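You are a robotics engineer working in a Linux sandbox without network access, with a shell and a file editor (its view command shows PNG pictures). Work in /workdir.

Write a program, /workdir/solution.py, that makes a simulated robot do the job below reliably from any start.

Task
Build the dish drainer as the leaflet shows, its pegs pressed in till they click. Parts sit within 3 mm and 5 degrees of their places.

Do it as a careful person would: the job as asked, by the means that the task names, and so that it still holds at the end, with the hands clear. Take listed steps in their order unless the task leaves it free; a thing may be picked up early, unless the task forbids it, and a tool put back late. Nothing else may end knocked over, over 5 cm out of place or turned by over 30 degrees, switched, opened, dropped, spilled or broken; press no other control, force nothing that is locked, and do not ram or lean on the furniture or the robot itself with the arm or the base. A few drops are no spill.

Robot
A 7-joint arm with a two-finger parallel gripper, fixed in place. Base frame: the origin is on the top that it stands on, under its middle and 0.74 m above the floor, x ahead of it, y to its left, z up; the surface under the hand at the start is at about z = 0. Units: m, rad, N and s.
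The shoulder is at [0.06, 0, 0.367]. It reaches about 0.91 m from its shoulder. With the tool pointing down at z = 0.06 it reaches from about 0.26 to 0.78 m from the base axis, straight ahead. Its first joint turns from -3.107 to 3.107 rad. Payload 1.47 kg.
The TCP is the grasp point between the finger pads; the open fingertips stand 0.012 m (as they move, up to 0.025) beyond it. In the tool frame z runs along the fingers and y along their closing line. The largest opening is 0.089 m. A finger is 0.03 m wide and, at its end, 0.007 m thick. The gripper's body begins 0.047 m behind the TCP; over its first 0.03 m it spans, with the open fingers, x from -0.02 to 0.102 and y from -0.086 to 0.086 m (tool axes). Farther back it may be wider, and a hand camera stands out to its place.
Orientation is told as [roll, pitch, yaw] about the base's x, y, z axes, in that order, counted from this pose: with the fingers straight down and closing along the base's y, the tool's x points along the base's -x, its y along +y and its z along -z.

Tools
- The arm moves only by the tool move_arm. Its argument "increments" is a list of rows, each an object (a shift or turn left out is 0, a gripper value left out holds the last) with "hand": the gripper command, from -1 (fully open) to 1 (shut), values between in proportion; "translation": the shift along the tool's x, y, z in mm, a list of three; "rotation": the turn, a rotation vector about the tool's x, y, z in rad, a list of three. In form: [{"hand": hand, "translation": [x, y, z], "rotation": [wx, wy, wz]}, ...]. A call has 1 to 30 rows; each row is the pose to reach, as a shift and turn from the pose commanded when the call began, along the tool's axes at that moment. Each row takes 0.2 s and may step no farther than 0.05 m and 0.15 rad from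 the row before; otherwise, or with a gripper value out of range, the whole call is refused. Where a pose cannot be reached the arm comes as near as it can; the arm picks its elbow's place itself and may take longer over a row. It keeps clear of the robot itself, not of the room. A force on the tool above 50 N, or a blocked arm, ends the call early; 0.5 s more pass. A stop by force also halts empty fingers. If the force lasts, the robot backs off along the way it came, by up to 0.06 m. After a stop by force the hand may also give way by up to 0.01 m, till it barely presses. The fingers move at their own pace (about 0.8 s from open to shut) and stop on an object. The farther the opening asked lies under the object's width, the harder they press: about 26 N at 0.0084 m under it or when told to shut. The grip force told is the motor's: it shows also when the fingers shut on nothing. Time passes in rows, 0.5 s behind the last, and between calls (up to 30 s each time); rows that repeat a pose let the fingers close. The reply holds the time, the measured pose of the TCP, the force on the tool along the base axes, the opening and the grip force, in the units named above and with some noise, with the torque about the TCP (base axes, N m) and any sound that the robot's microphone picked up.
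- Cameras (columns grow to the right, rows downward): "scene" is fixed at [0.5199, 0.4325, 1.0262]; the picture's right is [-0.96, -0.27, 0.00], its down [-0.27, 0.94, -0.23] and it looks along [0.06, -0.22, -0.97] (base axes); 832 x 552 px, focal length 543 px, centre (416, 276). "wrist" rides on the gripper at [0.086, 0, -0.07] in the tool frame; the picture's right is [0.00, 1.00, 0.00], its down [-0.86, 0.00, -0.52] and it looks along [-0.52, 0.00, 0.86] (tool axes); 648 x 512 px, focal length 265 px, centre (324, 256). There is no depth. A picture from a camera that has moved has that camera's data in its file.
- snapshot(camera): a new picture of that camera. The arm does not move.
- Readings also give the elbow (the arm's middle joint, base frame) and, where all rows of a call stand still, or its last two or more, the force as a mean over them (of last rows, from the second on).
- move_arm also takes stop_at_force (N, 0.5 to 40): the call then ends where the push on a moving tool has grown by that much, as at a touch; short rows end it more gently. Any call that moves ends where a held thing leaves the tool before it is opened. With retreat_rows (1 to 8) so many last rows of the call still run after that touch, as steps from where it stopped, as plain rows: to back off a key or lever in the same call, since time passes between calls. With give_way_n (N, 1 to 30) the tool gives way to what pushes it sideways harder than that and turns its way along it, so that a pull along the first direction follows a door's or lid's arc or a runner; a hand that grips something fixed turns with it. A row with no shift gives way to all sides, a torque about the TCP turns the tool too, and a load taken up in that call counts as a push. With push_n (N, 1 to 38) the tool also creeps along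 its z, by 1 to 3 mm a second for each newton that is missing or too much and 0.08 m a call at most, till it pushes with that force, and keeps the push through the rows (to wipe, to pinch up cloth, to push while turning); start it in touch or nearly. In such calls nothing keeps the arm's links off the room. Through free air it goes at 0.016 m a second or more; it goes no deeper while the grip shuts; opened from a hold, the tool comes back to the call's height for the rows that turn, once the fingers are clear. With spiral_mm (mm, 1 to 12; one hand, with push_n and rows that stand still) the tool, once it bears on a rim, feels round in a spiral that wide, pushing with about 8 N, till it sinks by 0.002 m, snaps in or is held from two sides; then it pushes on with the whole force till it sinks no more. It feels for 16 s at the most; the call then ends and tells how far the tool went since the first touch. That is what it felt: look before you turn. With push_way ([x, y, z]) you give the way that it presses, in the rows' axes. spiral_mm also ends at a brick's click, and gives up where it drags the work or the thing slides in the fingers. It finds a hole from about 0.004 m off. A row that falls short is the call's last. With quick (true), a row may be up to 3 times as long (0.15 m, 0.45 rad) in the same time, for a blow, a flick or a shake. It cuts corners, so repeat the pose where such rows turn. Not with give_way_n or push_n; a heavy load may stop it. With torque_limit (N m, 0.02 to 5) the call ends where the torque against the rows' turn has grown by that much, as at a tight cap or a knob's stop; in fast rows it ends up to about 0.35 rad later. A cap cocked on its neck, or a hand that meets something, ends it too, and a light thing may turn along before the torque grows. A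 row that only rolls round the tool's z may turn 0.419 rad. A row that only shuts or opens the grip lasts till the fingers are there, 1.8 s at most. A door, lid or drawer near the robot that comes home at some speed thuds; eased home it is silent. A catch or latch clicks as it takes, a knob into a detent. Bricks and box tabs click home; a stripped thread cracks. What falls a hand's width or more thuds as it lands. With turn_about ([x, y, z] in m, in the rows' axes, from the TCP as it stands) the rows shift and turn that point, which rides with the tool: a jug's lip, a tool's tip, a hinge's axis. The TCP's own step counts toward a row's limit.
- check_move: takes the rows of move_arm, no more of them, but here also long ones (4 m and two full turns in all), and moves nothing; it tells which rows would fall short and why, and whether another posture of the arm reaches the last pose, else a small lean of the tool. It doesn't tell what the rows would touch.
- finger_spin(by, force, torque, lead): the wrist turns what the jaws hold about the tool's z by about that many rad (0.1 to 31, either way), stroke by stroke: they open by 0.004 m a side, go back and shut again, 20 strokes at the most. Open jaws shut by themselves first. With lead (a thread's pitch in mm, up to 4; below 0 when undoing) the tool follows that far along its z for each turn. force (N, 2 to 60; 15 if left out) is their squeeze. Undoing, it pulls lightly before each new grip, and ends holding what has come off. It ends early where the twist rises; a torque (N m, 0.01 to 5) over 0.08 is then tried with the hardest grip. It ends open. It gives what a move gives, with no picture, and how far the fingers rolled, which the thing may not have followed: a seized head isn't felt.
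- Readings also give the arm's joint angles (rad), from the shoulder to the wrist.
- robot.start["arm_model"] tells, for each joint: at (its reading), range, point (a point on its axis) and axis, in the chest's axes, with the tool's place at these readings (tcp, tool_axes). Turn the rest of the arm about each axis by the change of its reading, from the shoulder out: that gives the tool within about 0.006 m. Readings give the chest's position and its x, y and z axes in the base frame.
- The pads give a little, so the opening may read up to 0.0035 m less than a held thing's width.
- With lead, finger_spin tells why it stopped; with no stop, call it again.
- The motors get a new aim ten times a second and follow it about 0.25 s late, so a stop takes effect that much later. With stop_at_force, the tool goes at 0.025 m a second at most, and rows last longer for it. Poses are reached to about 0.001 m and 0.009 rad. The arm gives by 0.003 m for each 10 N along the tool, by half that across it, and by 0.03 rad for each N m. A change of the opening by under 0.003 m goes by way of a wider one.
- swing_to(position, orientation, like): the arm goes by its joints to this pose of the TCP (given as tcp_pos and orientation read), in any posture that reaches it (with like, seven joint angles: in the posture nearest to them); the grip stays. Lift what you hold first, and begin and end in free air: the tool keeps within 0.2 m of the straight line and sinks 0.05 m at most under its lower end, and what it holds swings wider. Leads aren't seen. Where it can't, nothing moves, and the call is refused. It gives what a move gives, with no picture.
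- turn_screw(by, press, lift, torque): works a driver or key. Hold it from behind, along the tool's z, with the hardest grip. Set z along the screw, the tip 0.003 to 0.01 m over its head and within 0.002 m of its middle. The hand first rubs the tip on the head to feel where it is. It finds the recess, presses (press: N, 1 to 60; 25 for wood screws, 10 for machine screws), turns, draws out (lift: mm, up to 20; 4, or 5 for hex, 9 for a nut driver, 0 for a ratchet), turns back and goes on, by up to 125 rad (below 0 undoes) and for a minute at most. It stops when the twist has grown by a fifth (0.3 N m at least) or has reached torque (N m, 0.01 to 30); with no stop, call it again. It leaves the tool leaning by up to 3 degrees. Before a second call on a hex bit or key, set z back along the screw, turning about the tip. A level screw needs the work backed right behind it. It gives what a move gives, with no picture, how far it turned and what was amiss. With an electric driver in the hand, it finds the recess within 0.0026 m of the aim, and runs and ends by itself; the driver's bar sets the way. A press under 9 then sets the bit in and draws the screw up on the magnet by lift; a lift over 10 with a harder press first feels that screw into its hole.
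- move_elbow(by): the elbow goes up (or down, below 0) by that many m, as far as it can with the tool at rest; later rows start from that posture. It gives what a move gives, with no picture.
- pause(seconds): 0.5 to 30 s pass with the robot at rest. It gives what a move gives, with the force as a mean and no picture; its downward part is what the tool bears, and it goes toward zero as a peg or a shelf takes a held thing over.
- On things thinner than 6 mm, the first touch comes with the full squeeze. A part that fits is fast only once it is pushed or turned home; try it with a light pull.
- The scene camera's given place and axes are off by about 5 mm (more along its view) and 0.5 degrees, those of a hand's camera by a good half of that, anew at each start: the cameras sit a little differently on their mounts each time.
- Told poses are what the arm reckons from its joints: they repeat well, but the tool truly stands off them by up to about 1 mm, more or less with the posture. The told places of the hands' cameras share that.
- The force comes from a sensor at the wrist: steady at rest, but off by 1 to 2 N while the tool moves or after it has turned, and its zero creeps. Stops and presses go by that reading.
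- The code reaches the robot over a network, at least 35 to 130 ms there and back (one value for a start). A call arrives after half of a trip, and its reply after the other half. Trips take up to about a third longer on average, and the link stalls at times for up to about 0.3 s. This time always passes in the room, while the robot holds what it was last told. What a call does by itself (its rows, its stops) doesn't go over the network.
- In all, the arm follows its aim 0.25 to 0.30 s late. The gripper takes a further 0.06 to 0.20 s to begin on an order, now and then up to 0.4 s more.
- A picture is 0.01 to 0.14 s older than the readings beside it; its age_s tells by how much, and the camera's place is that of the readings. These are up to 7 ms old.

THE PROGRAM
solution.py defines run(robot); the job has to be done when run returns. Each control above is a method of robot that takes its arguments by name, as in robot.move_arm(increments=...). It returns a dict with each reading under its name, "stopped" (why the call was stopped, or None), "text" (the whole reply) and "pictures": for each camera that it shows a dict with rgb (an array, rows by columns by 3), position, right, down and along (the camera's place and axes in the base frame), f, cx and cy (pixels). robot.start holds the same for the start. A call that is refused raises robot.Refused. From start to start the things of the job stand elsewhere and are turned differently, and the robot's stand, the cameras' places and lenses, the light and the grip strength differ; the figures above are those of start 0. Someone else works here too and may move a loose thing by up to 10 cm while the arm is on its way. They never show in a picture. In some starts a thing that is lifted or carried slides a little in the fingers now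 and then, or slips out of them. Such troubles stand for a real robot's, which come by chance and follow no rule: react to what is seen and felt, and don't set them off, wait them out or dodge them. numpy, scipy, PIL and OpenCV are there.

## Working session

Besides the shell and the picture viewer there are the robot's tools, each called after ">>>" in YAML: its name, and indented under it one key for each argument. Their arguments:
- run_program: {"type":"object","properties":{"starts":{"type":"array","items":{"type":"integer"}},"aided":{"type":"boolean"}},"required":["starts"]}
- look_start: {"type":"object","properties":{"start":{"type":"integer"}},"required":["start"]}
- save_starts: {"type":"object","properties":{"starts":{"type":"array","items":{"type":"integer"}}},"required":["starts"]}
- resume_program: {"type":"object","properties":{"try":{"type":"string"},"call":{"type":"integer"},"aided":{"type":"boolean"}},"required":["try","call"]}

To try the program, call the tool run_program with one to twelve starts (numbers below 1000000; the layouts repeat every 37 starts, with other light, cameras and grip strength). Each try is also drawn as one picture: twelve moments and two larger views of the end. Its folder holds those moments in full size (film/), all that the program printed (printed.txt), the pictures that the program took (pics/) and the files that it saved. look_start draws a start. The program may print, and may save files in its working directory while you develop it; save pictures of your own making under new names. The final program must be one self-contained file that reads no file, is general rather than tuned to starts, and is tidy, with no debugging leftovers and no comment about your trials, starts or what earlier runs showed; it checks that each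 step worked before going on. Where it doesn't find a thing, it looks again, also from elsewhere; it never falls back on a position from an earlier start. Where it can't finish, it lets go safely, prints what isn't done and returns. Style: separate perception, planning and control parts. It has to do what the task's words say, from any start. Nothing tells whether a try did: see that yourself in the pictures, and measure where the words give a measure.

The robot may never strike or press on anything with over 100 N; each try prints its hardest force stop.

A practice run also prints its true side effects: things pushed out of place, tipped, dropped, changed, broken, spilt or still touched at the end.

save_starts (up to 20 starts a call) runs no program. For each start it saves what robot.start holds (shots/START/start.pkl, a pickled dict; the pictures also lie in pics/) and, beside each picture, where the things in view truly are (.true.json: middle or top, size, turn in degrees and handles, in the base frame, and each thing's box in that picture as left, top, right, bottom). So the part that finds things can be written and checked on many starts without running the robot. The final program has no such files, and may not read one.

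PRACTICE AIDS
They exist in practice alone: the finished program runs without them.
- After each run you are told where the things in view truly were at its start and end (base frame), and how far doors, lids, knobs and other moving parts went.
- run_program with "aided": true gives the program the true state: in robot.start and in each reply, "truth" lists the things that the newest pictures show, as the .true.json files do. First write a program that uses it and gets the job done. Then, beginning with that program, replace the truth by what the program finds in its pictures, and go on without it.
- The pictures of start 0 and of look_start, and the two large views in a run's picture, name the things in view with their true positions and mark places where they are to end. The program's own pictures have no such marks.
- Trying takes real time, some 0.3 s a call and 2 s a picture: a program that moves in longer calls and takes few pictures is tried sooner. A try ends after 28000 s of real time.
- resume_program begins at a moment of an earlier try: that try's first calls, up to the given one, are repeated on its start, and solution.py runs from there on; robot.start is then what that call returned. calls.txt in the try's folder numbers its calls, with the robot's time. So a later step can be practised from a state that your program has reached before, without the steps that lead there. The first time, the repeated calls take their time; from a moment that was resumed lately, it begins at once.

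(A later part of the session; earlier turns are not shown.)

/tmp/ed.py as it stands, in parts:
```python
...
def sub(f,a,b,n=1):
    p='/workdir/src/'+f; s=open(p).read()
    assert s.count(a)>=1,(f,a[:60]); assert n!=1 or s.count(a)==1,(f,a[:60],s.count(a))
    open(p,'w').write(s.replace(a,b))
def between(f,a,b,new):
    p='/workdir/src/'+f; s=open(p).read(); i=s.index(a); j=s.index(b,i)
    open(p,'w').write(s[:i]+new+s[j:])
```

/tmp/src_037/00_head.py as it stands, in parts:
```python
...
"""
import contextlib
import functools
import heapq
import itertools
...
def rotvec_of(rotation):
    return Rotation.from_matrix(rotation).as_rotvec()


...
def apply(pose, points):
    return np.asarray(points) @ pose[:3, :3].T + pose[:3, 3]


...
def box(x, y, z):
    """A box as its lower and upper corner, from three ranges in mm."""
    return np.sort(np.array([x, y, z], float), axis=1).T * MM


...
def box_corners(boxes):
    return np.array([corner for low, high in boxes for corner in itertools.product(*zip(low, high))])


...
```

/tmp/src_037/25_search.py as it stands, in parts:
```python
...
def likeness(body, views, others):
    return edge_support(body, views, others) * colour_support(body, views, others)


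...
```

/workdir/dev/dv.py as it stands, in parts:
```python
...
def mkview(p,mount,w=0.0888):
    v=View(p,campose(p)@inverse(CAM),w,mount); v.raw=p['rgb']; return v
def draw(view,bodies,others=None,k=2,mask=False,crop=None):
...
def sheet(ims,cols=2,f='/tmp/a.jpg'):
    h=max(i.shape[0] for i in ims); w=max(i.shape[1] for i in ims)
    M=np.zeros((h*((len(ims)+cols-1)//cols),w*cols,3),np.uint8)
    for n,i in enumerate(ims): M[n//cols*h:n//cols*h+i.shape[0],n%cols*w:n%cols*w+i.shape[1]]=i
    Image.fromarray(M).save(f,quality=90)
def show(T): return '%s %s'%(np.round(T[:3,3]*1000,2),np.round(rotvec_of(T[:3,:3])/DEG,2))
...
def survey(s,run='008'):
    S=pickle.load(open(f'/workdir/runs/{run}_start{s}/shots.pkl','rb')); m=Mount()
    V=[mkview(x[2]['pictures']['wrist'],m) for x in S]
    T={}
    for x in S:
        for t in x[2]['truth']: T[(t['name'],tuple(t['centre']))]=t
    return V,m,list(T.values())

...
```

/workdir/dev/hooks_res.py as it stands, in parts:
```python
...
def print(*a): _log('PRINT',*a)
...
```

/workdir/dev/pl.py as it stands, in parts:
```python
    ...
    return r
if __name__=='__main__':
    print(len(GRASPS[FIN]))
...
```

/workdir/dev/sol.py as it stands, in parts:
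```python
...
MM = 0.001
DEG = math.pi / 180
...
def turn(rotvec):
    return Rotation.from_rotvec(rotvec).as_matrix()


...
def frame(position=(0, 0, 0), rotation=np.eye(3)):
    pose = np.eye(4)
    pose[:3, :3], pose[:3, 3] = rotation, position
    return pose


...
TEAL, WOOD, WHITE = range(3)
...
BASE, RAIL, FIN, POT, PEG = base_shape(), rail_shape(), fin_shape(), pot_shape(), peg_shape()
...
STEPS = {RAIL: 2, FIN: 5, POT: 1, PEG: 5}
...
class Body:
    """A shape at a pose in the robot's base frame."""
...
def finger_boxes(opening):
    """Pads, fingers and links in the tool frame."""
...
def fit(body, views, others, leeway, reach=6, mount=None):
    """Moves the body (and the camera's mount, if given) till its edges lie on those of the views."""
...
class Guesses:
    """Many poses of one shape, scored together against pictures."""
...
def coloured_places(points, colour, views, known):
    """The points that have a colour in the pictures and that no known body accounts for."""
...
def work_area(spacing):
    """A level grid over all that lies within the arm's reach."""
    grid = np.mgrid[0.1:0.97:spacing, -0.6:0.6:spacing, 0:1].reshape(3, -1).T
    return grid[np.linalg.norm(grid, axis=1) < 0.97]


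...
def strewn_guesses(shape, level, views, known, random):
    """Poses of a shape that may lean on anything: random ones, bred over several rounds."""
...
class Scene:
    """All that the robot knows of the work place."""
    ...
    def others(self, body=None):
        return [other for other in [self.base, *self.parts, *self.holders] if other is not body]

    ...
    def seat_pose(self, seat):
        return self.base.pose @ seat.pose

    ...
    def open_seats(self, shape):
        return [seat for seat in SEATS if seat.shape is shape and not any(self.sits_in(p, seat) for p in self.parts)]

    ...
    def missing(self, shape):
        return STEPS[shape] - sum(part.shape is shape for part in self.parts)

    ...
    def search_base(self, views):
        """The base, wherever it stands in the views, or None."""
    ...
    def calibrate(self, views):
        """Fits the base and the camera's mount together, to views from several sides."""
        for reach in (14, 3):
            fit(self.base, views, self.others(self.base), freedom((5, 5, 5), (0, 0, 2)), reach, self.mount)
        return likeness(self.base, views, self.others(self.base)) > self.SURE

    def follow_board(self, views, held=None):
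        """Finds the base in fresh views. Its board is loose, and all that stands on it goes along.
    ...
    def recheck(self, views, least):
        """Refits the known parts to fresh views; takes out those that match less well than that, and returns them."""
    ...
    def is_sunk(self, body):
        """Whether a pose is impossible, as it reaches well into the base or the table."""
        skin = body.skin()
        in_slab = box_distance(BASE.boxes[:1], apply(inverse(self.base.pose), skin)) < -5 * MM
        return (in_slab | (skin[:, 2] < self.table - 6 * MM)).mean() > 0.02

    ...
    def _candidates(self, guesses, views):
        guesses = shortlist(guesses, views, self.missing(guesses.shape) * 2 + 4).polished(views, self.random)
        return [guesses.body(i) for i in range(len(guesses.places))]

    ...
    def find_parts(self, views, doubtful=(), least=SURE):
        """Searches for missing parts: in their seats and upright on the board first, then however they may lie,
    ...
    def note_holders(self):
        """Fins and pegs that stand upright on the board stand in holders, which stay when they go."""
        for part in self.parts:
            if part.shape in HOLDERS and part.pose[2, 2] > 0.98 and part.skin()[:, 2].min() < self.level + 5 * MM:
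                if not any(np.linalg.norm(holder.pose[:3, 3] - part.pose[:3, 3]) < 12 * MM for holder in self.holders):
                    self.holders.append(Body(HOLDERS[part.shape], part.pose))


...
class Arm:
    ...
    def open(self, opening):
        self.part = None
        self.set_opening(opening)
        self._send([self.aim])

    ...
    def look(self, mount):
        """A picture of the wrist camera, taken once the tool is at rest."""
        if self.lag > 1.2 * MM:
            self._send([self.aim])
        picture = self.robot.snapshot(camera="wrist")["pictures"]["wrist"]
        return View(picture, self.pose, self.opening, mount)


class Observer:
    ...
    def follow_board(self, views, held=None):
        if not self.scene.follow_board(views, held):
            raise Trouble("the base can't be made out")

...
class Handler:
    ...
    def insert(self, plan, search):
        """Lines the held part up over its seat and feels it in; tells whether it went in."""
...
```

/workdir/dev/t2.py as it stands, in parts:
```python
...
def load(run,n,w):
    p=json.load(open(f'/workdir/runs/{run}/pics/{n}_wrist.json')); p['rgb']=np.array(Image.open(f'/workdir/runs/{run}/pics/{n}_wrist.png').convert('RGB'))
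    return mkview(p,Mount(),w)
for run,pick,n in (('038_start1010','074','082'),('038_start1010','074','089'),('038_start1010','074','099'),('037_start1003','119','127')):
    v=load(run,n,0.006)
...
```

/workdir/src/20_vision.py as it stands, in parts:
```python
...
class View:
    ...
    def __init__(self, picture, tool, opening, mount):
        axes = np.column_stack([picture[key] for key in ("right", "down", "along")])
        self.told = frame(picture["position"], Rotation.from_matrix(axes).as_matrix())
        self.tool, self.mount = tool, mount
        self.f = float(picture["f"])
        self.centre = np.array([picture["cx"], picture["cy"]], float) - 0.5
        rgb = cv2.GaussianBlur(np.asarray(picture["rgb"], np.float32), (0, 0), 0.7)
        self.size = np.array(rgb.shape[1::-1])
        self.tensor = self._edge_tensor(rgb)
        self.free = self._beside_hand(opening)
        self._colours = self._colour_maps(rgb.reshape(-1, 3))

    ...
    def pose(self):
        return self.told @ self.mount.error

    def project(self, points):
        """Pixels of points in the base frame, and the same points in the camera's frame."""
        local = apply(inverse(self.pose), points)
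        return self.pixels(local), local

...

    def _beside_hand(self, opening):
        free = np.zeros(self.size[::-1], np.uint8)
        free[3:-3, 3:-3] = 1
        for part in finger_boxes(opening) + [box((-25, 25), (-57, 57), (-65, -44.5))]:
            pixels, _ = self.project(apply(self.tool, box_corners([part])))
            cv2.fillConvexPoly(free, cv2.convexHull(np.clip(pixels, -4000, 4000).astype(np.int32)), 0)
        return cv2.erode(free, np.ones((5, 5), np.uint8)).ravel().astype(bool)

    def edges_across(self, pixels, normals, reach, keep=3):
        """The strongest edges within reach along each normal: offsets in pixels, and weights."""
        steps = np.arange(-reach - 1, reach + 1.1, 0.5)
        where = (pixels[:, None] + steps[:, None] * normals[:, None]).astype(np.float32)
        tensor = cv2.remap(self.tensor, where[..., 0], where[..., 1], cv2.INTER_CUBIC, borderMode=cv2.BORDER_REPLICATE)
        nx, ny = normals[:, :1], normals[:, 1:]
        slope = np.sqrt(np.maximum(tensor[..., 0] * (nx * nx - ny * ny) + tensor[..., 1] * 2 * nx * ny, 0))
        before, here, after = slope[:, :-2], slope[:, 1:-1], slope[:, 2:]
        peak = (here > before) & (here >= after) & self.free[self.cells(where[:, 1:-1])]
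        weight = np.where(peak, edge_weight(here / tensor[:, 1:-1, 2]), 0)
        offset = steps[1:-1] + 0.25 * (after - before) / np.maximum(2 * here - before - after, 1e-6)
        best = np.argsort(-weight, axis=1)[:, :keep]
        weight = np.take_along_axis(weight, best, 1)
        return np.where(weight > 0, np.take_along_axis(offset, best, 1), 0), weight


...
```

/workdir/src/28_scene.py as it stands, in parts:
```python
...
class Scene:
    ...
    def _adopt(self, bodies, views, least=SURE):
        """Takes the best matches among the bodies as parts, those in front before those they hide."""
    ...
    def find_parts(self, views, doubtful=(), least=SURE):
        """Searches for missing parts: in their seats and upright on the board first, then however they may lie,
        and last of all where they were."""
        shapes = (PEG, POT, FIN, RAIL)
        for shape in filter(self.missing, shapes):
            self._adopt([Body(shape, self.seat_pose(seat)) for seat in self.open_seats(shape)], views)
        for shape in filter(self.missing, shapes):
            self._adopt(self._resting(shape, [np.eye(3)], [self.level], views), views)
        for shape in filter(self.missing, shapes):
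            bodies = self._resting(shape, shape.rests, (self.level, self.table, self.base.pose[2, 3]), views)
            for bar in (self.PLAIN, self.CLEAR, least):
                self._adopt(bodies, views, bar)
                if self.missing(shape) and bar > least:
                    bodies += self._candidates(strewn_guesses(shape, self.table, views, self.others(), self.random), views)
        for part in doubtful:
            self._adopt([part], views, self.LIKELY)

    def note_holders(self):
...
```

View /tmp/m.jpg

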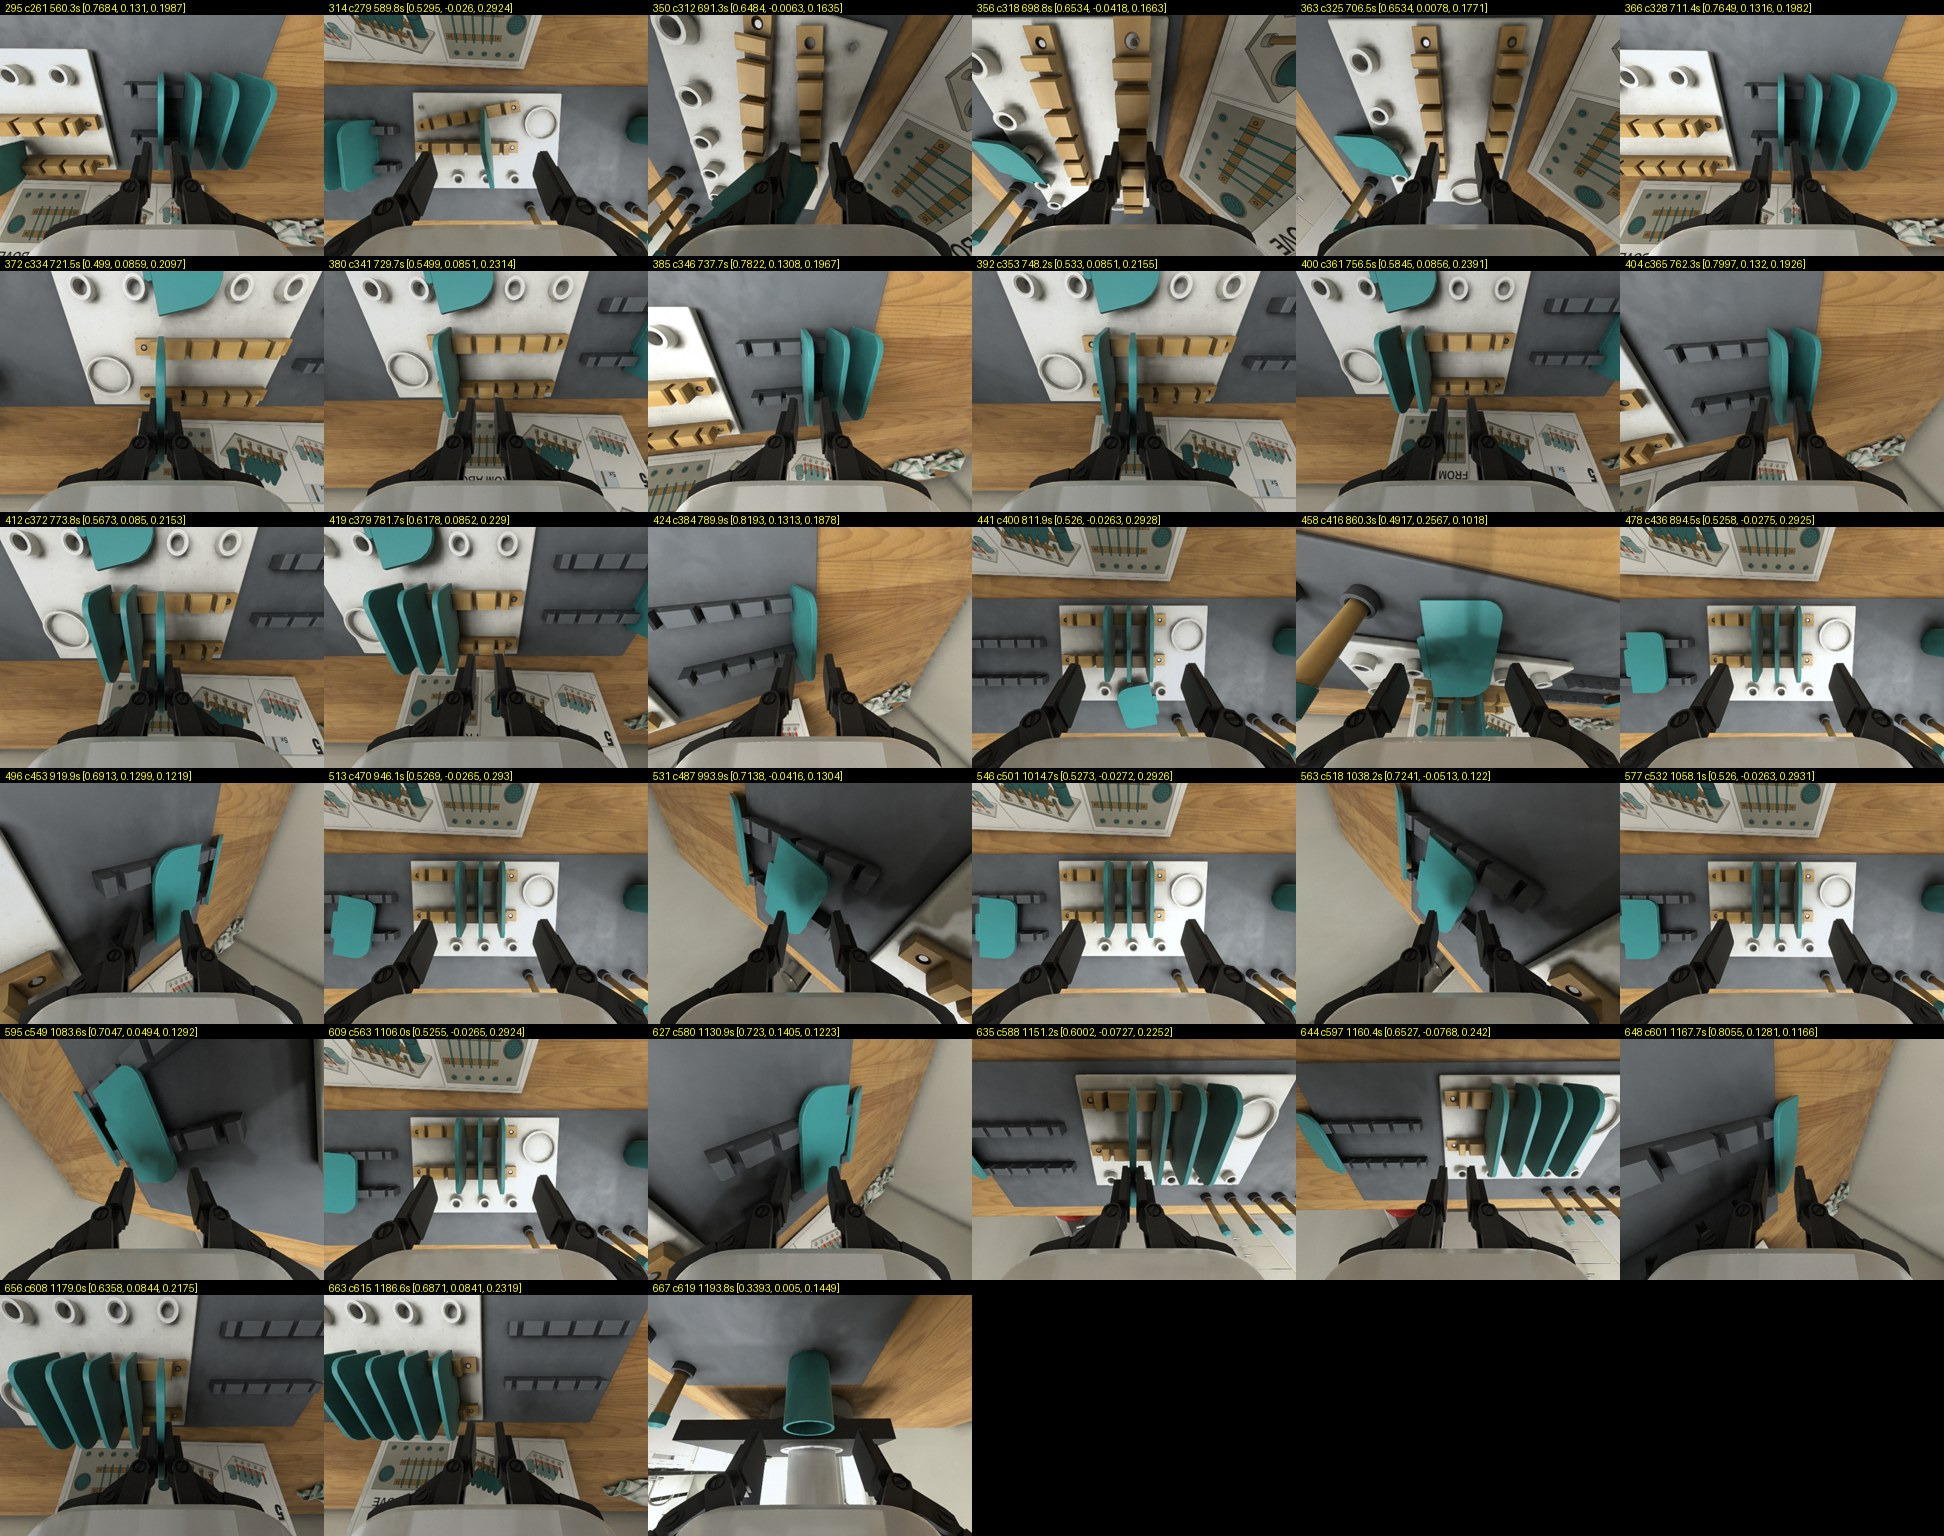

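```bash
cd /workdir; cat src/25_search.py; cat > dev/t3.py <<'E'
from dv import *
def loader(run):
    d=f'/workdir/runs/{run}'; L=[l.split() for l in open(d+'/calls.txt')]
    calls=[int(l[0]) for l in L if l[3]=='snapshot']; ps=sorted(glob.glob(d+'/pics/*_wrist.json'))[1:]
    def get(mount,a,b=None,w=0.0888):
        out=[]
        for c,f in zip(calls,ps):
            if a<=c<=(b or a):
                p=json.load(open(f)); p['rgb']=np.array(Image.open(f[:-4]+'png').convert('RGB')); out.append(mkview(p,mount,w))
        return out
    return get
def first(run):
    get=loader(run); sc=Scene(); V=get(sc.mount,1,25); sc.base=sc.search_base(V[:1]); assert sc.calibrate(V); sc.find_parts(V); sc.note_holders(); return get,sc
def report(sc,V):
    print({s.name:sc.missing(s) for s in STEPS})
    for p in sc.parts:
        if p.shape in (FIN,RAIL): print('  ',p.shape.name,show(p.pose),'%.2f'%likeness(p,V,sc.others(p)))
if __name__=='__main__':
    get,sc=first('038_start1010')
    ims=[]
    for a,b in ((109,127),(142,160),(206,224),(274,292)):
        V=get(sc.mount,a,b); t=time.time(); sc.follow_board(V); sc.find_parts(V,sc.recheck(V,Scene.CLEAR)); print(a,time.time()-t); report(sc,V)
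        ims+=[draw(V[i],sc.others(),k=1) for i in (1,4,7)]
    sheet(ims,3)
E
cd dev; ./py t3.py
```

```text
def colour_support(body, views, others):
    """The share of the body's visible spots that have the colour they should."""
    spots, found, shown = apply(body.pose, body.shape.spots), 0, 0
    for view in views:
        cells = view.cells(view.project(spots)[0])
        shows = view.free[cells]
        for other in others:
            shows = shows & ~other.hides(view.pose[:3, 3], spots, 0)
        found, shown = found + view.colour(body.shape.colours, cells) @ shows, shown + shows.sum()
    return (found + 0.7) / (shown + 1)


def likeness(body, views, others):
    return edge_support(body, views, others) * colour_support(body, views, others)


class Guesses:
    """Many poses of one shape, scored together against pictures."""

    def __init__(self, shape, places, rotations):
        self.shape, self.places, self.rotations = shape, places, rotations

    def take(self, index):
        return Guesses(self.shape, self.places[index], self.rotations[index])

    def best(self, scores, count):
        return self.take(np.argsort(-scores)[:count])

    def body(self, i):
        return Body(self.shape, frame(self.places[i] - self.rotations[i] @ self.shape.spots[0], self.rotations[i]))

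    def _seen_from(self, view, points):
        """Batches of the guesses that lie in a view: indices, rotations and origins in its frame."""
        pixels, places = view.project(self.places)
        inside = (np.abs(pixels - view.centre) < view.size * 0.56).all(axis=1) & (places[:, 2] < 0.55)
        batch = 40000 // points
        inside = np.flatnonzero(inside)
        for index in (inside[i:i + batch] for i in range(0, len(inside), batch)):
            rotations = view.pose[:3, :3].T @ self.rotations[index]
            yield index, rotations.transpose(0, 2, 1), places[index] - rotations @ self.shape.spots[0]

    def colour_scores(self, views):
        found, shown = np.zeros((2, len(self.places)))
        for view in views:
            for index, back, origins in self._seen_from(view, len(self.shape.spots)):
                cells = view.cells(view.pixels(self.shape.spots @ back + origins[:, None]))
                found[index] += (view.colour(self.shape.colours, cells) * view.free[cells]).sum(axis=1)
                shown[index] += view.free[cells].sum(axis=1)
        return found / (shown + 0.1 * len(self.shape.spots))

    def edge_scores(self, views, samples):
        rows = np.linspace(0, len(self.shape.edges) - 1, min(samples, len(self.shape.edges))).astype(int)
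        found, shown = np.zeros((2, len(self.places)))
        for view in views:
            for index, back, origins in self._seen_from(view, len(rows)):
                points, along, facing = outline_samples(self.shape, -(back @ origins[..., None])[..., 0], rows)
                local, along = points @ back + origins[:, None], along @ back
                run = along[..., :2] * local[..., 2:] - local[..., :2] * along[..., 2:]
                way = np.rint(np.arctan2(run[..., 1], run[..., 0]) * DIRECTIONS / math.pi).astype(int) % DIRECTIONS
                cells = view.cells(view.pixels(local))
                shows = facing & view.free[cells]
                found[index] += (view.nearness(way, cells) * shows).sum(axis=1)
                shown[index] += shows.sum(axis=1)
        return found / (shown + 0.25 * len(rows))

    def scores(self, views, samples):
        return self.colour_scores(views) * self.edge_scores(views, samples)

    def leaders(self, scores, count, spacing=12 * MM):
        """The best guesses that differ clearly from each other."""
        chosen, left = [], np.argsort(-scores)
        spots = self.places[:, None] + (self.shape.spots - self.shape.spots[0]) @ self.rotations.transpose(0, 2, 1)
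        while len(left) and len(chosen) < count:
            chosen.append(left[0])
            apart = np.linalg.norm(spots[left, :, None] - spots[left[0]], axis=3).min(axis=2).max(axis=1)
            left = left[apart > spacing]
        return self.take(np.array(chosen, int))

    def varied(self, tries, scale, random):
        """Each guess, followed by small random changes of it."""
        many = self.take(np.repeat(np.arange(len(self.places)), tries))
        changes = random.normal(size=(len(many.places), 6)) * scale
        changes[::tries] = 0
        return Guesses(self.shape, many.places + changes[:, :3] * 2.5 * MM, turn(changes[:, 3:] * 4 * DEG) @ many.rotations)

    def polished(self, views, random, rounds=(1.0, 0.7, 0.4), tries=60):
        """Each guess moved to the best of many small random changes, several times over."""
        now = self
        for scale in rounds if len(self.places) else ():
            many = now.varied(tries, scale, random)
            now = many.take(many.scores(views, 60).reshape(-1, tries).argmax(axis=1) + np.arange(len(now.places)) * tries)
        return now


def coloured_places(points, colour, views, known):
    """The points that have a colour in the pictures and that no known body accounts for."""
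    for body in known:
        near = np.flatnonzero(np.linalg.norm(points - body.middle, axis=1) < 0.2)
        points = np.delete(points, near[body.distance(points[near]) < 1.5 * MM], axis=0)
    right, wrong = np.zeros((2, len(points)))
    for view in views:
        cells = view.cells(view.project(points)[0])
        right += view.colour(colour, cells) * view.free[cells]
        wrong += (1 - view.colour(colour, cells)) * view.free[cells]
    keep = np.flatnonzero((right > 0.7) & (right > 0.4 * wrong))
    points, right, wrong = points[keep], *np.zeros((2, len(keep)))
    for view in views:
        cells = view.cells(view.project(points)[0])
        shows = view.free[cells]
        for body in known:
            index = np.flatnonzero(shows)
            shows[index] = ~body.hides(view.pose[:3, 3], points[index], 0)
        right += view.colour(colour, cells) * shows
        wrong += (1 - view.colour(colour, cells)) * shows
    return points[(right > 0.7) & (right > 2.5 * wrong)]


def near_edges(points, views):
    """The points that show near clear edges, as those inside a thing do and those of a bare top don't."""
    near, shown = np.zeros((2, len(points)))
    for view in views:
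        contrast = np.sqrt(np.hypot(view.tensor[..., 0], view.tensor[..., 1])) / view.tensor[..., 2]
        busy = cv2.dilate(ramp(contrast, 0.05, 0.09), np.ones((17, 17), np.uint8)).ravel()
        cells = view.cells(view.project(points)[0])
        near, shown = near + busy[cells] * view.free[cells], shown + view.free[cells]
    return points[near > 0.75 * shown]


def work_area(spacing):
    """A level grid over all that lies within the arm's reach."""
    grid = np.mgrid[0.1:0.97:spacing, -0.6:0.6:spacing, 0:1].reshape(3, -1).T
    return grid[np.linalg.norm(grid, axis=1) < 0.97]


def resting_guesses(shape, rest, level, views, known):
    """Poses of a shape that lies on a level in one of its steady ways."""
    height = level - ((shape.skin - shape.spots[0]) @ rest[2]).min()
    places = work_area(10 * MM if shape is BASE else 4 * MM) + height * Z
    places = coloured_places(places, shape.colours[0], views, known)
    if shape.colours[0] == WOOD:
        places = near_edges(places, views)
    span = 360 if shape.symmetry == 1 or rest[2, 2] ** 2 < 0.5 else 180 if shape.symmetry == 2 else 1
    rotations = turn(np.outer(np.arange(0, span, 5) * DEG, Z)) @ rest
    return Guesses(shape, np.repeat(places, len(rotations), axis=0), np.tile(rotations, (len(places), 1, 1)))


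def strewn_guesses(shape, level, views, known, random):
    """Poses of a shape that may lean on anything: random ones, bred over several rounds."""
    places = np.concatenate([coloured_places(work_area(6 * MM) + (level + height) * Z, shape.colours[0], views, known)
                             for height in np.arange(3, 125, 7) * MM])
    if shape.colours[0] == WOOD:
        places = near_edges(places, views)
    count = min(120000, 1000 * len(places))
    if not count:
        return Guesses(shape, places, np.zeros((0, 3, 3)))
    rests = np.array(shape.rests)[random.integers(len(shape.rests), size=count)]
    tilts = random.normal(size=(count, 3)) * random.choice([10, 25, 70], size=(count, 1)) * DEG
    rotations = turn(np.outer(random.uniform(0, 2 * math.pi, count), Z)) @ turn(tilts) @ rests
    guesses = Guesses(shape, places[random.integers(len(places), size=count)], rotations)
    guesses = guesses.best(guesses.colour_scores(views), 12000)
    for scale, keep in ((2.5, 1500), (1.8, 600), (1.2, 200)):
        guesses = guesses.best(guesses.scores(views, 40), keep).varied(12000 // keep, scale, random)
    return guesses


def shortlist(guesses, views, count):
    """Narrows many guesses down to a few, with ever more thorough scores."""
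    colour = guesses.colour_scores(views)
    guesses = guesses.best(colour, min(40000, (colour > 0.55).sum()))
    guesses = guesses.best(guesses.scores(views, 24), 5000)
    scores = guesses.scores(views, 100)
    return guesses.leaders(scores, count)


109 29.32074737548828
{'rail': 0, 'fin': 0, 'pot': 0, 'peg': 0}
   fin [768.03  45.27  15.98] [ 0.12 -0.06  0.1 ] 0.81
   fin [802.23  45.16  15.88] [ 0.02 -0.18  0.  ] 0.83
   fin [836.04  45.47  16.46] [-0.23  0.08 -0.04] 0.84
   fin [870.29  45.28  16.04] [-0.2  -0.03 -0.1 ] 0.87
   fin [536.69   9.34  37.95] [-0.38 -0.83 -1.42] 0.75
   rail [570.19 -41.67  22.54] [-0.38 -0.   -0.35] 0.77
   rail [607.52  46.41  29.83] [ -5.88   0.77 178.12] 0.72
142 35.11384153366089
{'rail': 0, 'fin': 1, 'pot': 0, 'peg': 0}
   fin [768.05  45.44  16.05] [ 0.26 -0.15  0.21] 0.79
   fin [802.23  45.2   16.  ] [ 0.08 -0.32  0.11] 0.79
   fin [835.8   45.39  17.11] [-0.1  -0.02  0.03] 0.84
   fin [869.78  45.15  16.76] [-0.28 -0.05 -0.11] 0.85
   rail [570.3  -41.66  22.21] [-0.26 -0.06 -0.41] 0.55
   rail [670.35 177.24   7.24] [  0.03  -1.37 179.73] 0.68
206 65.51963996887207
{'rail': 0, 'fin': 1, 'pot': 0, 'peg': 0}
   fin [768.09  45.19  16.33] [ 0.15 -0.08  0.13] 0.75
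   fin [802.31  45.07  16.05] [ 0.18 -0.3   0.1 ] 0.79
   fin [835.79  45.21  17.22] [-0.55  0.09 -0.04] 0.84
   fin [869.88  45.01  16.83] [-0.38 -0.03 -0.11] 0.85
   rail [570.3  -41.79  22.15] [ 0.27 -0.07 -0.01] 0.53
   rail [570.13  46.41  22.32] [  0.01   0.24 174.96] 0.60
274 74.01973509788513
{'rail': 1, 'fin': 1, 'pot': 0, 'peg': 0}
   fin [765.45  45.02  16.48] [ 0.15 -0.16  0.21] 0.80
   fin [799.8   44.46  16.74] [ 0.1  -0.27 -0.08] 0.82
   fin [833.26  44.49  17.05] [-0.47  0.2  -0.11] 0.82
   fin [867.47  44.34  16.64] [-0.23  0.   -0.23] 0.87
   rail [567.3   37.85  22.57] [ 0.42 -0.01 -0.18] 0.53
```

View /tmp/a.jpg

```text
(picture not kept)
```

```bash
cd /workdir/dev; cat > t4.py <<'E'
from t3 import *
get,sc=first('038_start1010')
V=get(sc.mount,142,160); sc.follow_board(V); sc.recheck(V,Scene.CLEAR)
sc.parts.append(Body(RAIL,frame((0.5703,-0.04166,0.0222))));sc.parts.append(Body(RAIL,frame((0.67035,0.17724,0.0072))))
pickle.dump(([(b.shape.name,b.pose) for b in sc.others()],sc.mount.error),open('/tmp/cock.pkl','wb'))
places=np.concatenate([coloured_places(work_area(6*MM)+(sc.table+h)*Z,TEAL,V,sc.others()) for h in np.arange(3,125,7)*MM])
print(len(places)); import collections
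print(collections.Counter(map(tuple,(np.round(places[:,:2]/0.05)*50).astype(int).tolist())).most_common(20))
# slot family
rots=np.array([turn(Z*f)@turn(X*a*DEG) for f in (0,math.pi) for a in range(0,360,8)])
g=Guesses(FIN,np.repeat(places,len(rots),0),np.tile(rots,(len(places),1,1)))
t=time.time(); B=sc._candidates(g,V); print(time.time()-t)
for b in B:
    fit(b,V,sc.others(),sc.LOOSE,5); print(show(b.pose),np.round(b.middle*1000),'%.2f'%likeness(b,V,sc.others()))
t=time.time(); B=sc._candidates(strewn_guesses(FIN,sc.table,V,sc.others(),sc.random),V); print(time.time()-t)
for b in B:
    fit(b,V,sc.others(),sc.LOOSE,5); print(show(b.pose),np.round(b.middle*1000),'%.2f'%likeness(b,V,sc.others()))
E
./py t4.py; cat t_find.py
```

```text
4238
[((800, 50), 554), ((250, 0), 311), ((700, -200), 304), ((850, 50), 292), ((550, 0), 284), ((650, -250), 250), ((200, 0), 231), ((800, 0), 228), ((750, 50), 199), ((850, 0), 167), ((700, -250), 133), ((750, 0), 123), ((650, -200), 113), ((650, -150), 108), ((700, -150), 105), ((800, 100), 91), ((650, -300), 89), ((850, 100), 72), ((200, 50), 52), ((150, 0), 46)]
2.7900216579437256
[538.44  29.69  82.67] [76.93 -1.24 -1.72] [537.  -0.  90.] 0.76
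[536.52 -30.17  96.43] [  2.42 139.86 111.34] [538.  -0.  90.] 0.54
[538.75  30.7   87.33] [76.75 -1.55 -1.72] [538.   1.  94.] 0.56
[538.44  29.7   82.67] [76.92 -1.24 -1.73] [537.  -0.  90.] 0.76
[536.5  -31.98  94.65] [  2.36 135.37 116.65] [538.  -2.  90.] 0.41
[536.53 -30.09  96.71] [-103.02    1.78   -1.34] [538.  -0.  90.] 0.52
4.361692667007446
[538.42  29.67  82.74] [  -1.65 -110.99  139.79] [537.  -0.  90.] 0.70
[798.3   43.87  14.1 ] [-1.79  4.52 -0.95] [801.  45.  45.] 0.36
[768.69  45.2   14.65] [ -0.9    2.14 179.58] [768.  46.  45.] 0.37
[839.43  44.87  16.56] [-1.96 -3.16  0.02] [838.  46.  47.] 0.66
[836.06  43.63  78.98] [-178.18   -0.69   -3.97] [837.  45.  48.] 0.36
[882.61  44.64  17.15] [-17.08   3.6  178.68] [877.  46.  47.] 0.39
"""re-runs recorded surveys that followed a trouble and compares with the truth"""
from dv import *
import re
NM={'rail':'slotted rail','fin':'plate fin','pot':'cutlery pot','peg':'cup peg'}
pat=sys.argv[1:]
for d in sorted(sum([glob.glob(f'/workdir/runs/{p}') for p in pat],[])):
    if not os.path.exists(d+'/dump.pkl'): continue
    try: R=Run(d.split('/')[-1])
    except Exception as e: continue
    first=True
    for e,ev in enumerate(R.events):
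        if ev[0]!='find': continue
        if first: first=False; continue
        if len(ev[1])>9: continue
        sc=R.scene(e); R.cache={}; V=[R.view(n) for n in ev[1]]
        T=list({(t['name'],tuple(t['centre'])):t for v in V for t in v.truth}.values())
        def err(b):
            c=[t for t in T if t['name']==NM[b.shape.name]]
            t=min(c,key=lambda t:np.linalg.norm(b.middle-t['centre']))
            return np.linalg.norm(b.middle-t['centre'])*1000,math.degrees(math.acos(np.clip(b.pose[2,2],-1,1))),t['tilt'],t
        odd=[p for p in sc.parts if not any(sc.sits_in(p,s) for s in SEATS) and (p.pose[2,2]<0.99 or err(p)[0]>4 or (p.shape is RAIL and p.middle[2]>0.027))]
        if not odd and not any(map(sc.missing,STEPS)): continue
        old=['%s %.0fmm %.0f/%d'%(p.shape.name,*err(p)[:3]) for p in odd]
        for p in odd: sc.parts.remove(p)
        n=len(sc.parts); t0=time.time(); sc.find_parts(V)
        new=['%s %.2f %.0fmm %.0f/%d'%(p.shape.name,likeness(p,V,sc.others(p)),*err(p)[:3]) for p in sc.parts[n:]]
        print(d.split('/')[-1],e,'OLD',old,'NEW',new,{s.name:sc.missing(s) for s in STEPS if sc.missing(s)} or '','%.0fs'%(time.time()-t0),flush=True)
```

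```bash
cd /workdir; cp -r src /tmp/src_038; python3 - <<'E'
import sys; sys.path.insert(0,'/tmp')
from ed import sub,between
sub('00_head.py',"import contextlib\n","import contextlib\nimport copy\n")
between('20_vision.py',"    def _beside_hand(self, opening):","    def edges_across",'''    def _beside(self, pose, boxes):
        """Tells for each cell whether it lies clear of the border and of these boxes."""
        free = np.zeros(self.size[::-1], np.uint8)
        free[3:-3, 3:-3] = 1
        for part in boxes:
            pixels, _ = self.project(apply(pose, box_corners([part])))
            cv2.fillConvexPoly(free, cv2.convexHull(np.clip(pixels, -4000, 4000).astype(np.int32)), 0)
        return cv2.erode(free, np.ones((5, 5), np.uint8)).ravel().astype(bool)

    def without(self, bodies):
        """The same view with some bodies blanked out, so that they draw no guesses to themselves."""
        view = copy.copy(self)
        for body in bodies:
            if self.project(body.middle)[1][2] > 0.1:
                view.free = view.free & self._beside(body.pose, body.shape.boxes)
        return view

''')
sub('20_vision.py',"self.free = self._beside_hand(opening)","self.free = self._beside(tool, finger_boxes(opening) + [box((-25, 25), (-57, 57), (-65, -44.5))])")
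sub('28_scene.py','''            for bar in (self.PLAIN, self.CLEAR, least):
                self._adopt(bodies, views, bar)
                if self.missing(shape) and bar > least:
                    bodies += self._candidates(strewn_guesses(shape, self.table, views, self.others(), self.random), views)
''','''            for bar in (self.PLAIN, self.CLEAR, least):
                self._adopt(bodies, views, bar)
                if self.missing(shape) and bar > least:
                    searched = [view.without(self.parts) for view in views] if bar == self.PLAIN else views
                    guesses = strewn_guesses(shape, self.table, searched, self.others(), self.random)
                    bodies += self._candidates(guesses, searched)
''')
E
cd dev; cat > t5.py <<'E'
from t3 import *
get,sc0=first('038_start1010')
import copy
a,b={'0':(142,160),'1':(206,224),'2':(274,292)}[sys.argv[1]]
V=get(sc0.mount,a,b); sc0.follow_board(V); sc0.recheck(V,Scene.CLEAR)
for seed in range(4):
    sc=copy.copy(sc0); sc.parts=[Body(p.shape,p.pose) for p in sc0.parts]; sc.random=np.random.default_rng(seed); n=len(sc.parts)
    t=time.time(); sc.find_parts(V); print(a,'%.0fs'%(time.time()-t),[(p.shape.name,np.round(p.middle*1000).tolist(),np.round(rotvec_of(p.pose[:3,:3])/DEG).tolist(),'%.2f'%likeness(p,V,sc.others(p))) for p in sc.parts[n:]],flush=True)
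E
nproc; ./py -c "import dv"; for i in 0 1 2; do (sleep $((i*3)); ./py t5.py $i > /tmp/t5_$i.txt 2>&1) & done; wait; cat /tmp/t5_?.txt
```

```text
2
142 45s [('rail', [570.0, -42.0, 36.0], [-0.0, -0.0, -0.0], '0.75'), ('rail', [670.0, 177.0, 21.0], [1.0, 0.0, -0.0], '0.68'), ('fin', [537.0, -0.0, 90.0], [77.0, -1.0, -2.0], '0.76')]
142 42s [('rail', [570.0, -42.0, 36.0], [-0.0, -0.0, -0.0], '0.75'), ('rail', [670.0, 177.0, 21.0], [1.0, 0.0, -0.0], '0.68'), ('fin', [537.0, -0.0, 90.0], [77.0, -1.0, -2.0], '0.76')]
142 44s [('rail', [570.0, -42.0, 36.0], [-0.0, -0.0, -0.0], '0.75'), ('rail', [670.0, 177.0, 21.0], [1.0, 0.0, -0.0], '0.68'), ('fin', [537.0, -0.0, 90.0], [77.0, -1.0, -2.0], '0.76')]
142 45s [('rail', [570.0, -42.0, 36.0], [-0.0, -0.0, -0.0], '0.75'), ('rail', [670.0, 177.0, 21.0], [1.0, 0.0, -0.0], '0.68'), ('fin', [537.0, -0.0, 90.0], [77.0, -1.0, -2.0], '0.76')]
206 99s [('rail', [570.0, -42.0, 36.0], [0.0, -0.0, -0.0], '0.53'), ('rail', [570.0, 46.0, 36.0], [0.0, 0.0, 175.0], '0.59')]
206 90s [('rail', [570.0, -42.0, 36.0], [0.0, -0.0, -0.0], '0.53'), ('rail', [570.0, 46.0, 36.0], [0.0, 0.0, 175.0], '0.59')]
206 68s [('rail', [570.0, -42.0, 36.0], [0.0, -0.0, -0.0], '0.53'), ('rail', [570.0, 46.0, 36.0], [0.0, 0.0, 175.0], '0.59')]
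206 59s [('rail', [570.0, -42.0, 36.0], [0.0, -0.0, -0.0], '0.76'), ('fin', [536.0, -6.0, 91.0], [70.0, 0.0, -0.0], '0.63'), ('rail', [570.0, 46.0, 36.0], [0.0, 0.0, 175.0], '0.70')]
274 84s [('rail', [567.0, 38.0, 37.0], [0.0, -0.0, -0.0], '0.73'), ('fin', [526.0, 13.0, 92.0], [62.0, 9.0, 6.0], '0.61'), ('rail', [564.0, -24.0, 36.0], [0.0, -0.0, 11.0], '0.76')]
274 84s [('rail', [567.0, 38.0, 37.0], [0.0, -0.0, -0.0], '0.73'), ('fin', [526.0, 13.0, 92.0], [63.0, 9.0, 6.0], '0.61'), ('rail', [564.0, -24.0, 36.0], [-0.0, -0.0, 11.0], '0.76')]
274 49s [('rail', [567.0, 38.0, 37.0], [0.0, -0.0, -0.0], '0.73'), ('fin', [526.0, 13.0, 92.0], [63.0, 9.0, 6.0], '0.61'), ('rail', [564.0, -24.0, 36.0], [0.0, -0.0, 11.0], '0.76')]
274 49s [('rail', [567.0, 38.0, 37.0], [0.0, -0.0, -0.0], '0.73'), ('fin', [526.0, 13.0, 92.0], [63.0, 9.0, 6.0], '0.61'), ('rail', [564.0, -24.0, 36.0], [0.0, -0.0, 11.0], '0.76')]
```

```bash
cd /workdir/dev; cat > t6.py <<'E'
from t3 import *
get,sc=first('038_start1010')
V=get(sc.mount,206,224); sc.follow_board(V); sc.recheck(V,Scene.CLEAR)
sc._adopt([Body(RAIL,sc.seat_pose(s)) for s in sc.open_seats(RAIL)],V)
S=[v.without(sc.parts) for v in V]
places=np.concatenate([coloured_places(work_area(6*MM)+(sc.table+h)*Z,TEAL,S,sc.others()) for h in np.arange(3,125,7)*MM])
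print(len(places)); import collections
print(collections.Counter(map(tuple,(np.round(places[:,:2]/0.05)*50).astype(int).tolist())).most_common(20))
for k in range(3):
    t=time.time(); B=sc._candidates(strewn_guesses(FIN,sc.table,S,sc.others(),sc.random),S); print(time.time()-t)
    for b in B:
        fit(b,V,sc.others(),sc.LOOSE,5); print(show(b.pose),np.round(b.middle*1000),'%.2f'%likeness(b,V,sc.others()),sc.is_sunk(b),any(map(b.overlaps,sc.parts)))
ims=[]
for v in S:
    im=v.raw.copy(); m=v.free.reshape(v.size[::-1]); t=v._colours[TEAL].reshape(v.size[::-1]); im[t>128]=(0,255,0); im[~m]//=3; ims.append(cv2.resize(im,None,fx=.7,fy=.7))
sheet(ims,4)
E
./py t6.py
```

```text
1987
[((700, -200), 307), ((550, 0), 301), ((650, -250), 246), ((700, -250), 127), ((650, -200), 119), ((650, -150), 105), ((700, -150), 104), ((650, -300), 89), ((550, -50), 88), ((500, -50), 76), ((500, -150), 44), ((600, -250), 29), ((800, 50), 29), ((800, -150), 29), ((550, -150), 24), ((600, -50), 23), ((500, -250), 21), ((850, 50), 21), ((600, -150), 18), ((200, 0), 15)]
3.104677677154541
[536.29  22.74  80.4 ] [   0.45 -103.07  147.48] [536.  -6.  91.] 0.56 False False
[536.17 -43.65  97.81] [  -1.45 -146.38 -104.69] [536. -15.  88.] 0.34 False False
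[536.61 -39.51  99.65] [  -0.01 -142.24 -109.88] [536. -10.  92.] 0.35 False False
[536.8  -35.26 105.97] [  -0.11 -151.95  -96.19] [537.  -7.  93.] 0.33 False False
[536.02 -47.81 100.23] [  0.91 137.63 115.41] [536. -18.  95.] 0.25 False False
[ 696.18 -266.71  -25.44] [-64.63 -49.12 118.25] [ 669. -274.  -12.] 0.20 True False
3.3293192386627197
[536.72 -34.87 101.38] [   0.22 -147.39 -103.02] [537.  -6.  91.] 0.46 False False
[536.71 -34.83 101.52] [-109.98   -0.25    0.41] [536.  -6.  91.] 0.44 False False
[ 634.69 -206.18   47.  ] [115.97 -57.54 116.06] [ 661. -222.   44.] 0.25 False False
[ 710.8  -238.16   -5.23] [-45.93 -41.25 139.76] [ 691. -248.   16.] 0.20 True False
[ 642.09 -192.67   48.5 ] [104.53 -62.36 121.6 ] [ 667. -211.   49.] 0.23 False False
[536.78 -34.78 101.63] [-110.21   -0.32    0.51] [537.  -6.  91.] 0.44 False False
3.3741860389709473
[536.55  25.13  86.76] [   0.1  -103.    147.43] [537.  -4.  97.] 0.49 False False
[ 696.41 -264.37  -20.74] [-49.74 -56.37 126.11] [ 674. -277.   -5.] 0.33 True False
[536.29  22.74  80.4 ] [   0.42 -103.06  147.47] [536.  -6.  91.] 0.56 False False
[ 643.06 -194.26   53.16] [118.77 -56.82 113.59] [ 669. -210.   49.] 0.23 False False
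[536.72  31.61  88.29] [  -0.17  124.08 -130.39] [537.   1.  90.] 0.25 False False
[536.65 -37.22  98.62] [  -1.01 -150.5   -98.22] [537.  -9.  86.] 0.31 False False
```

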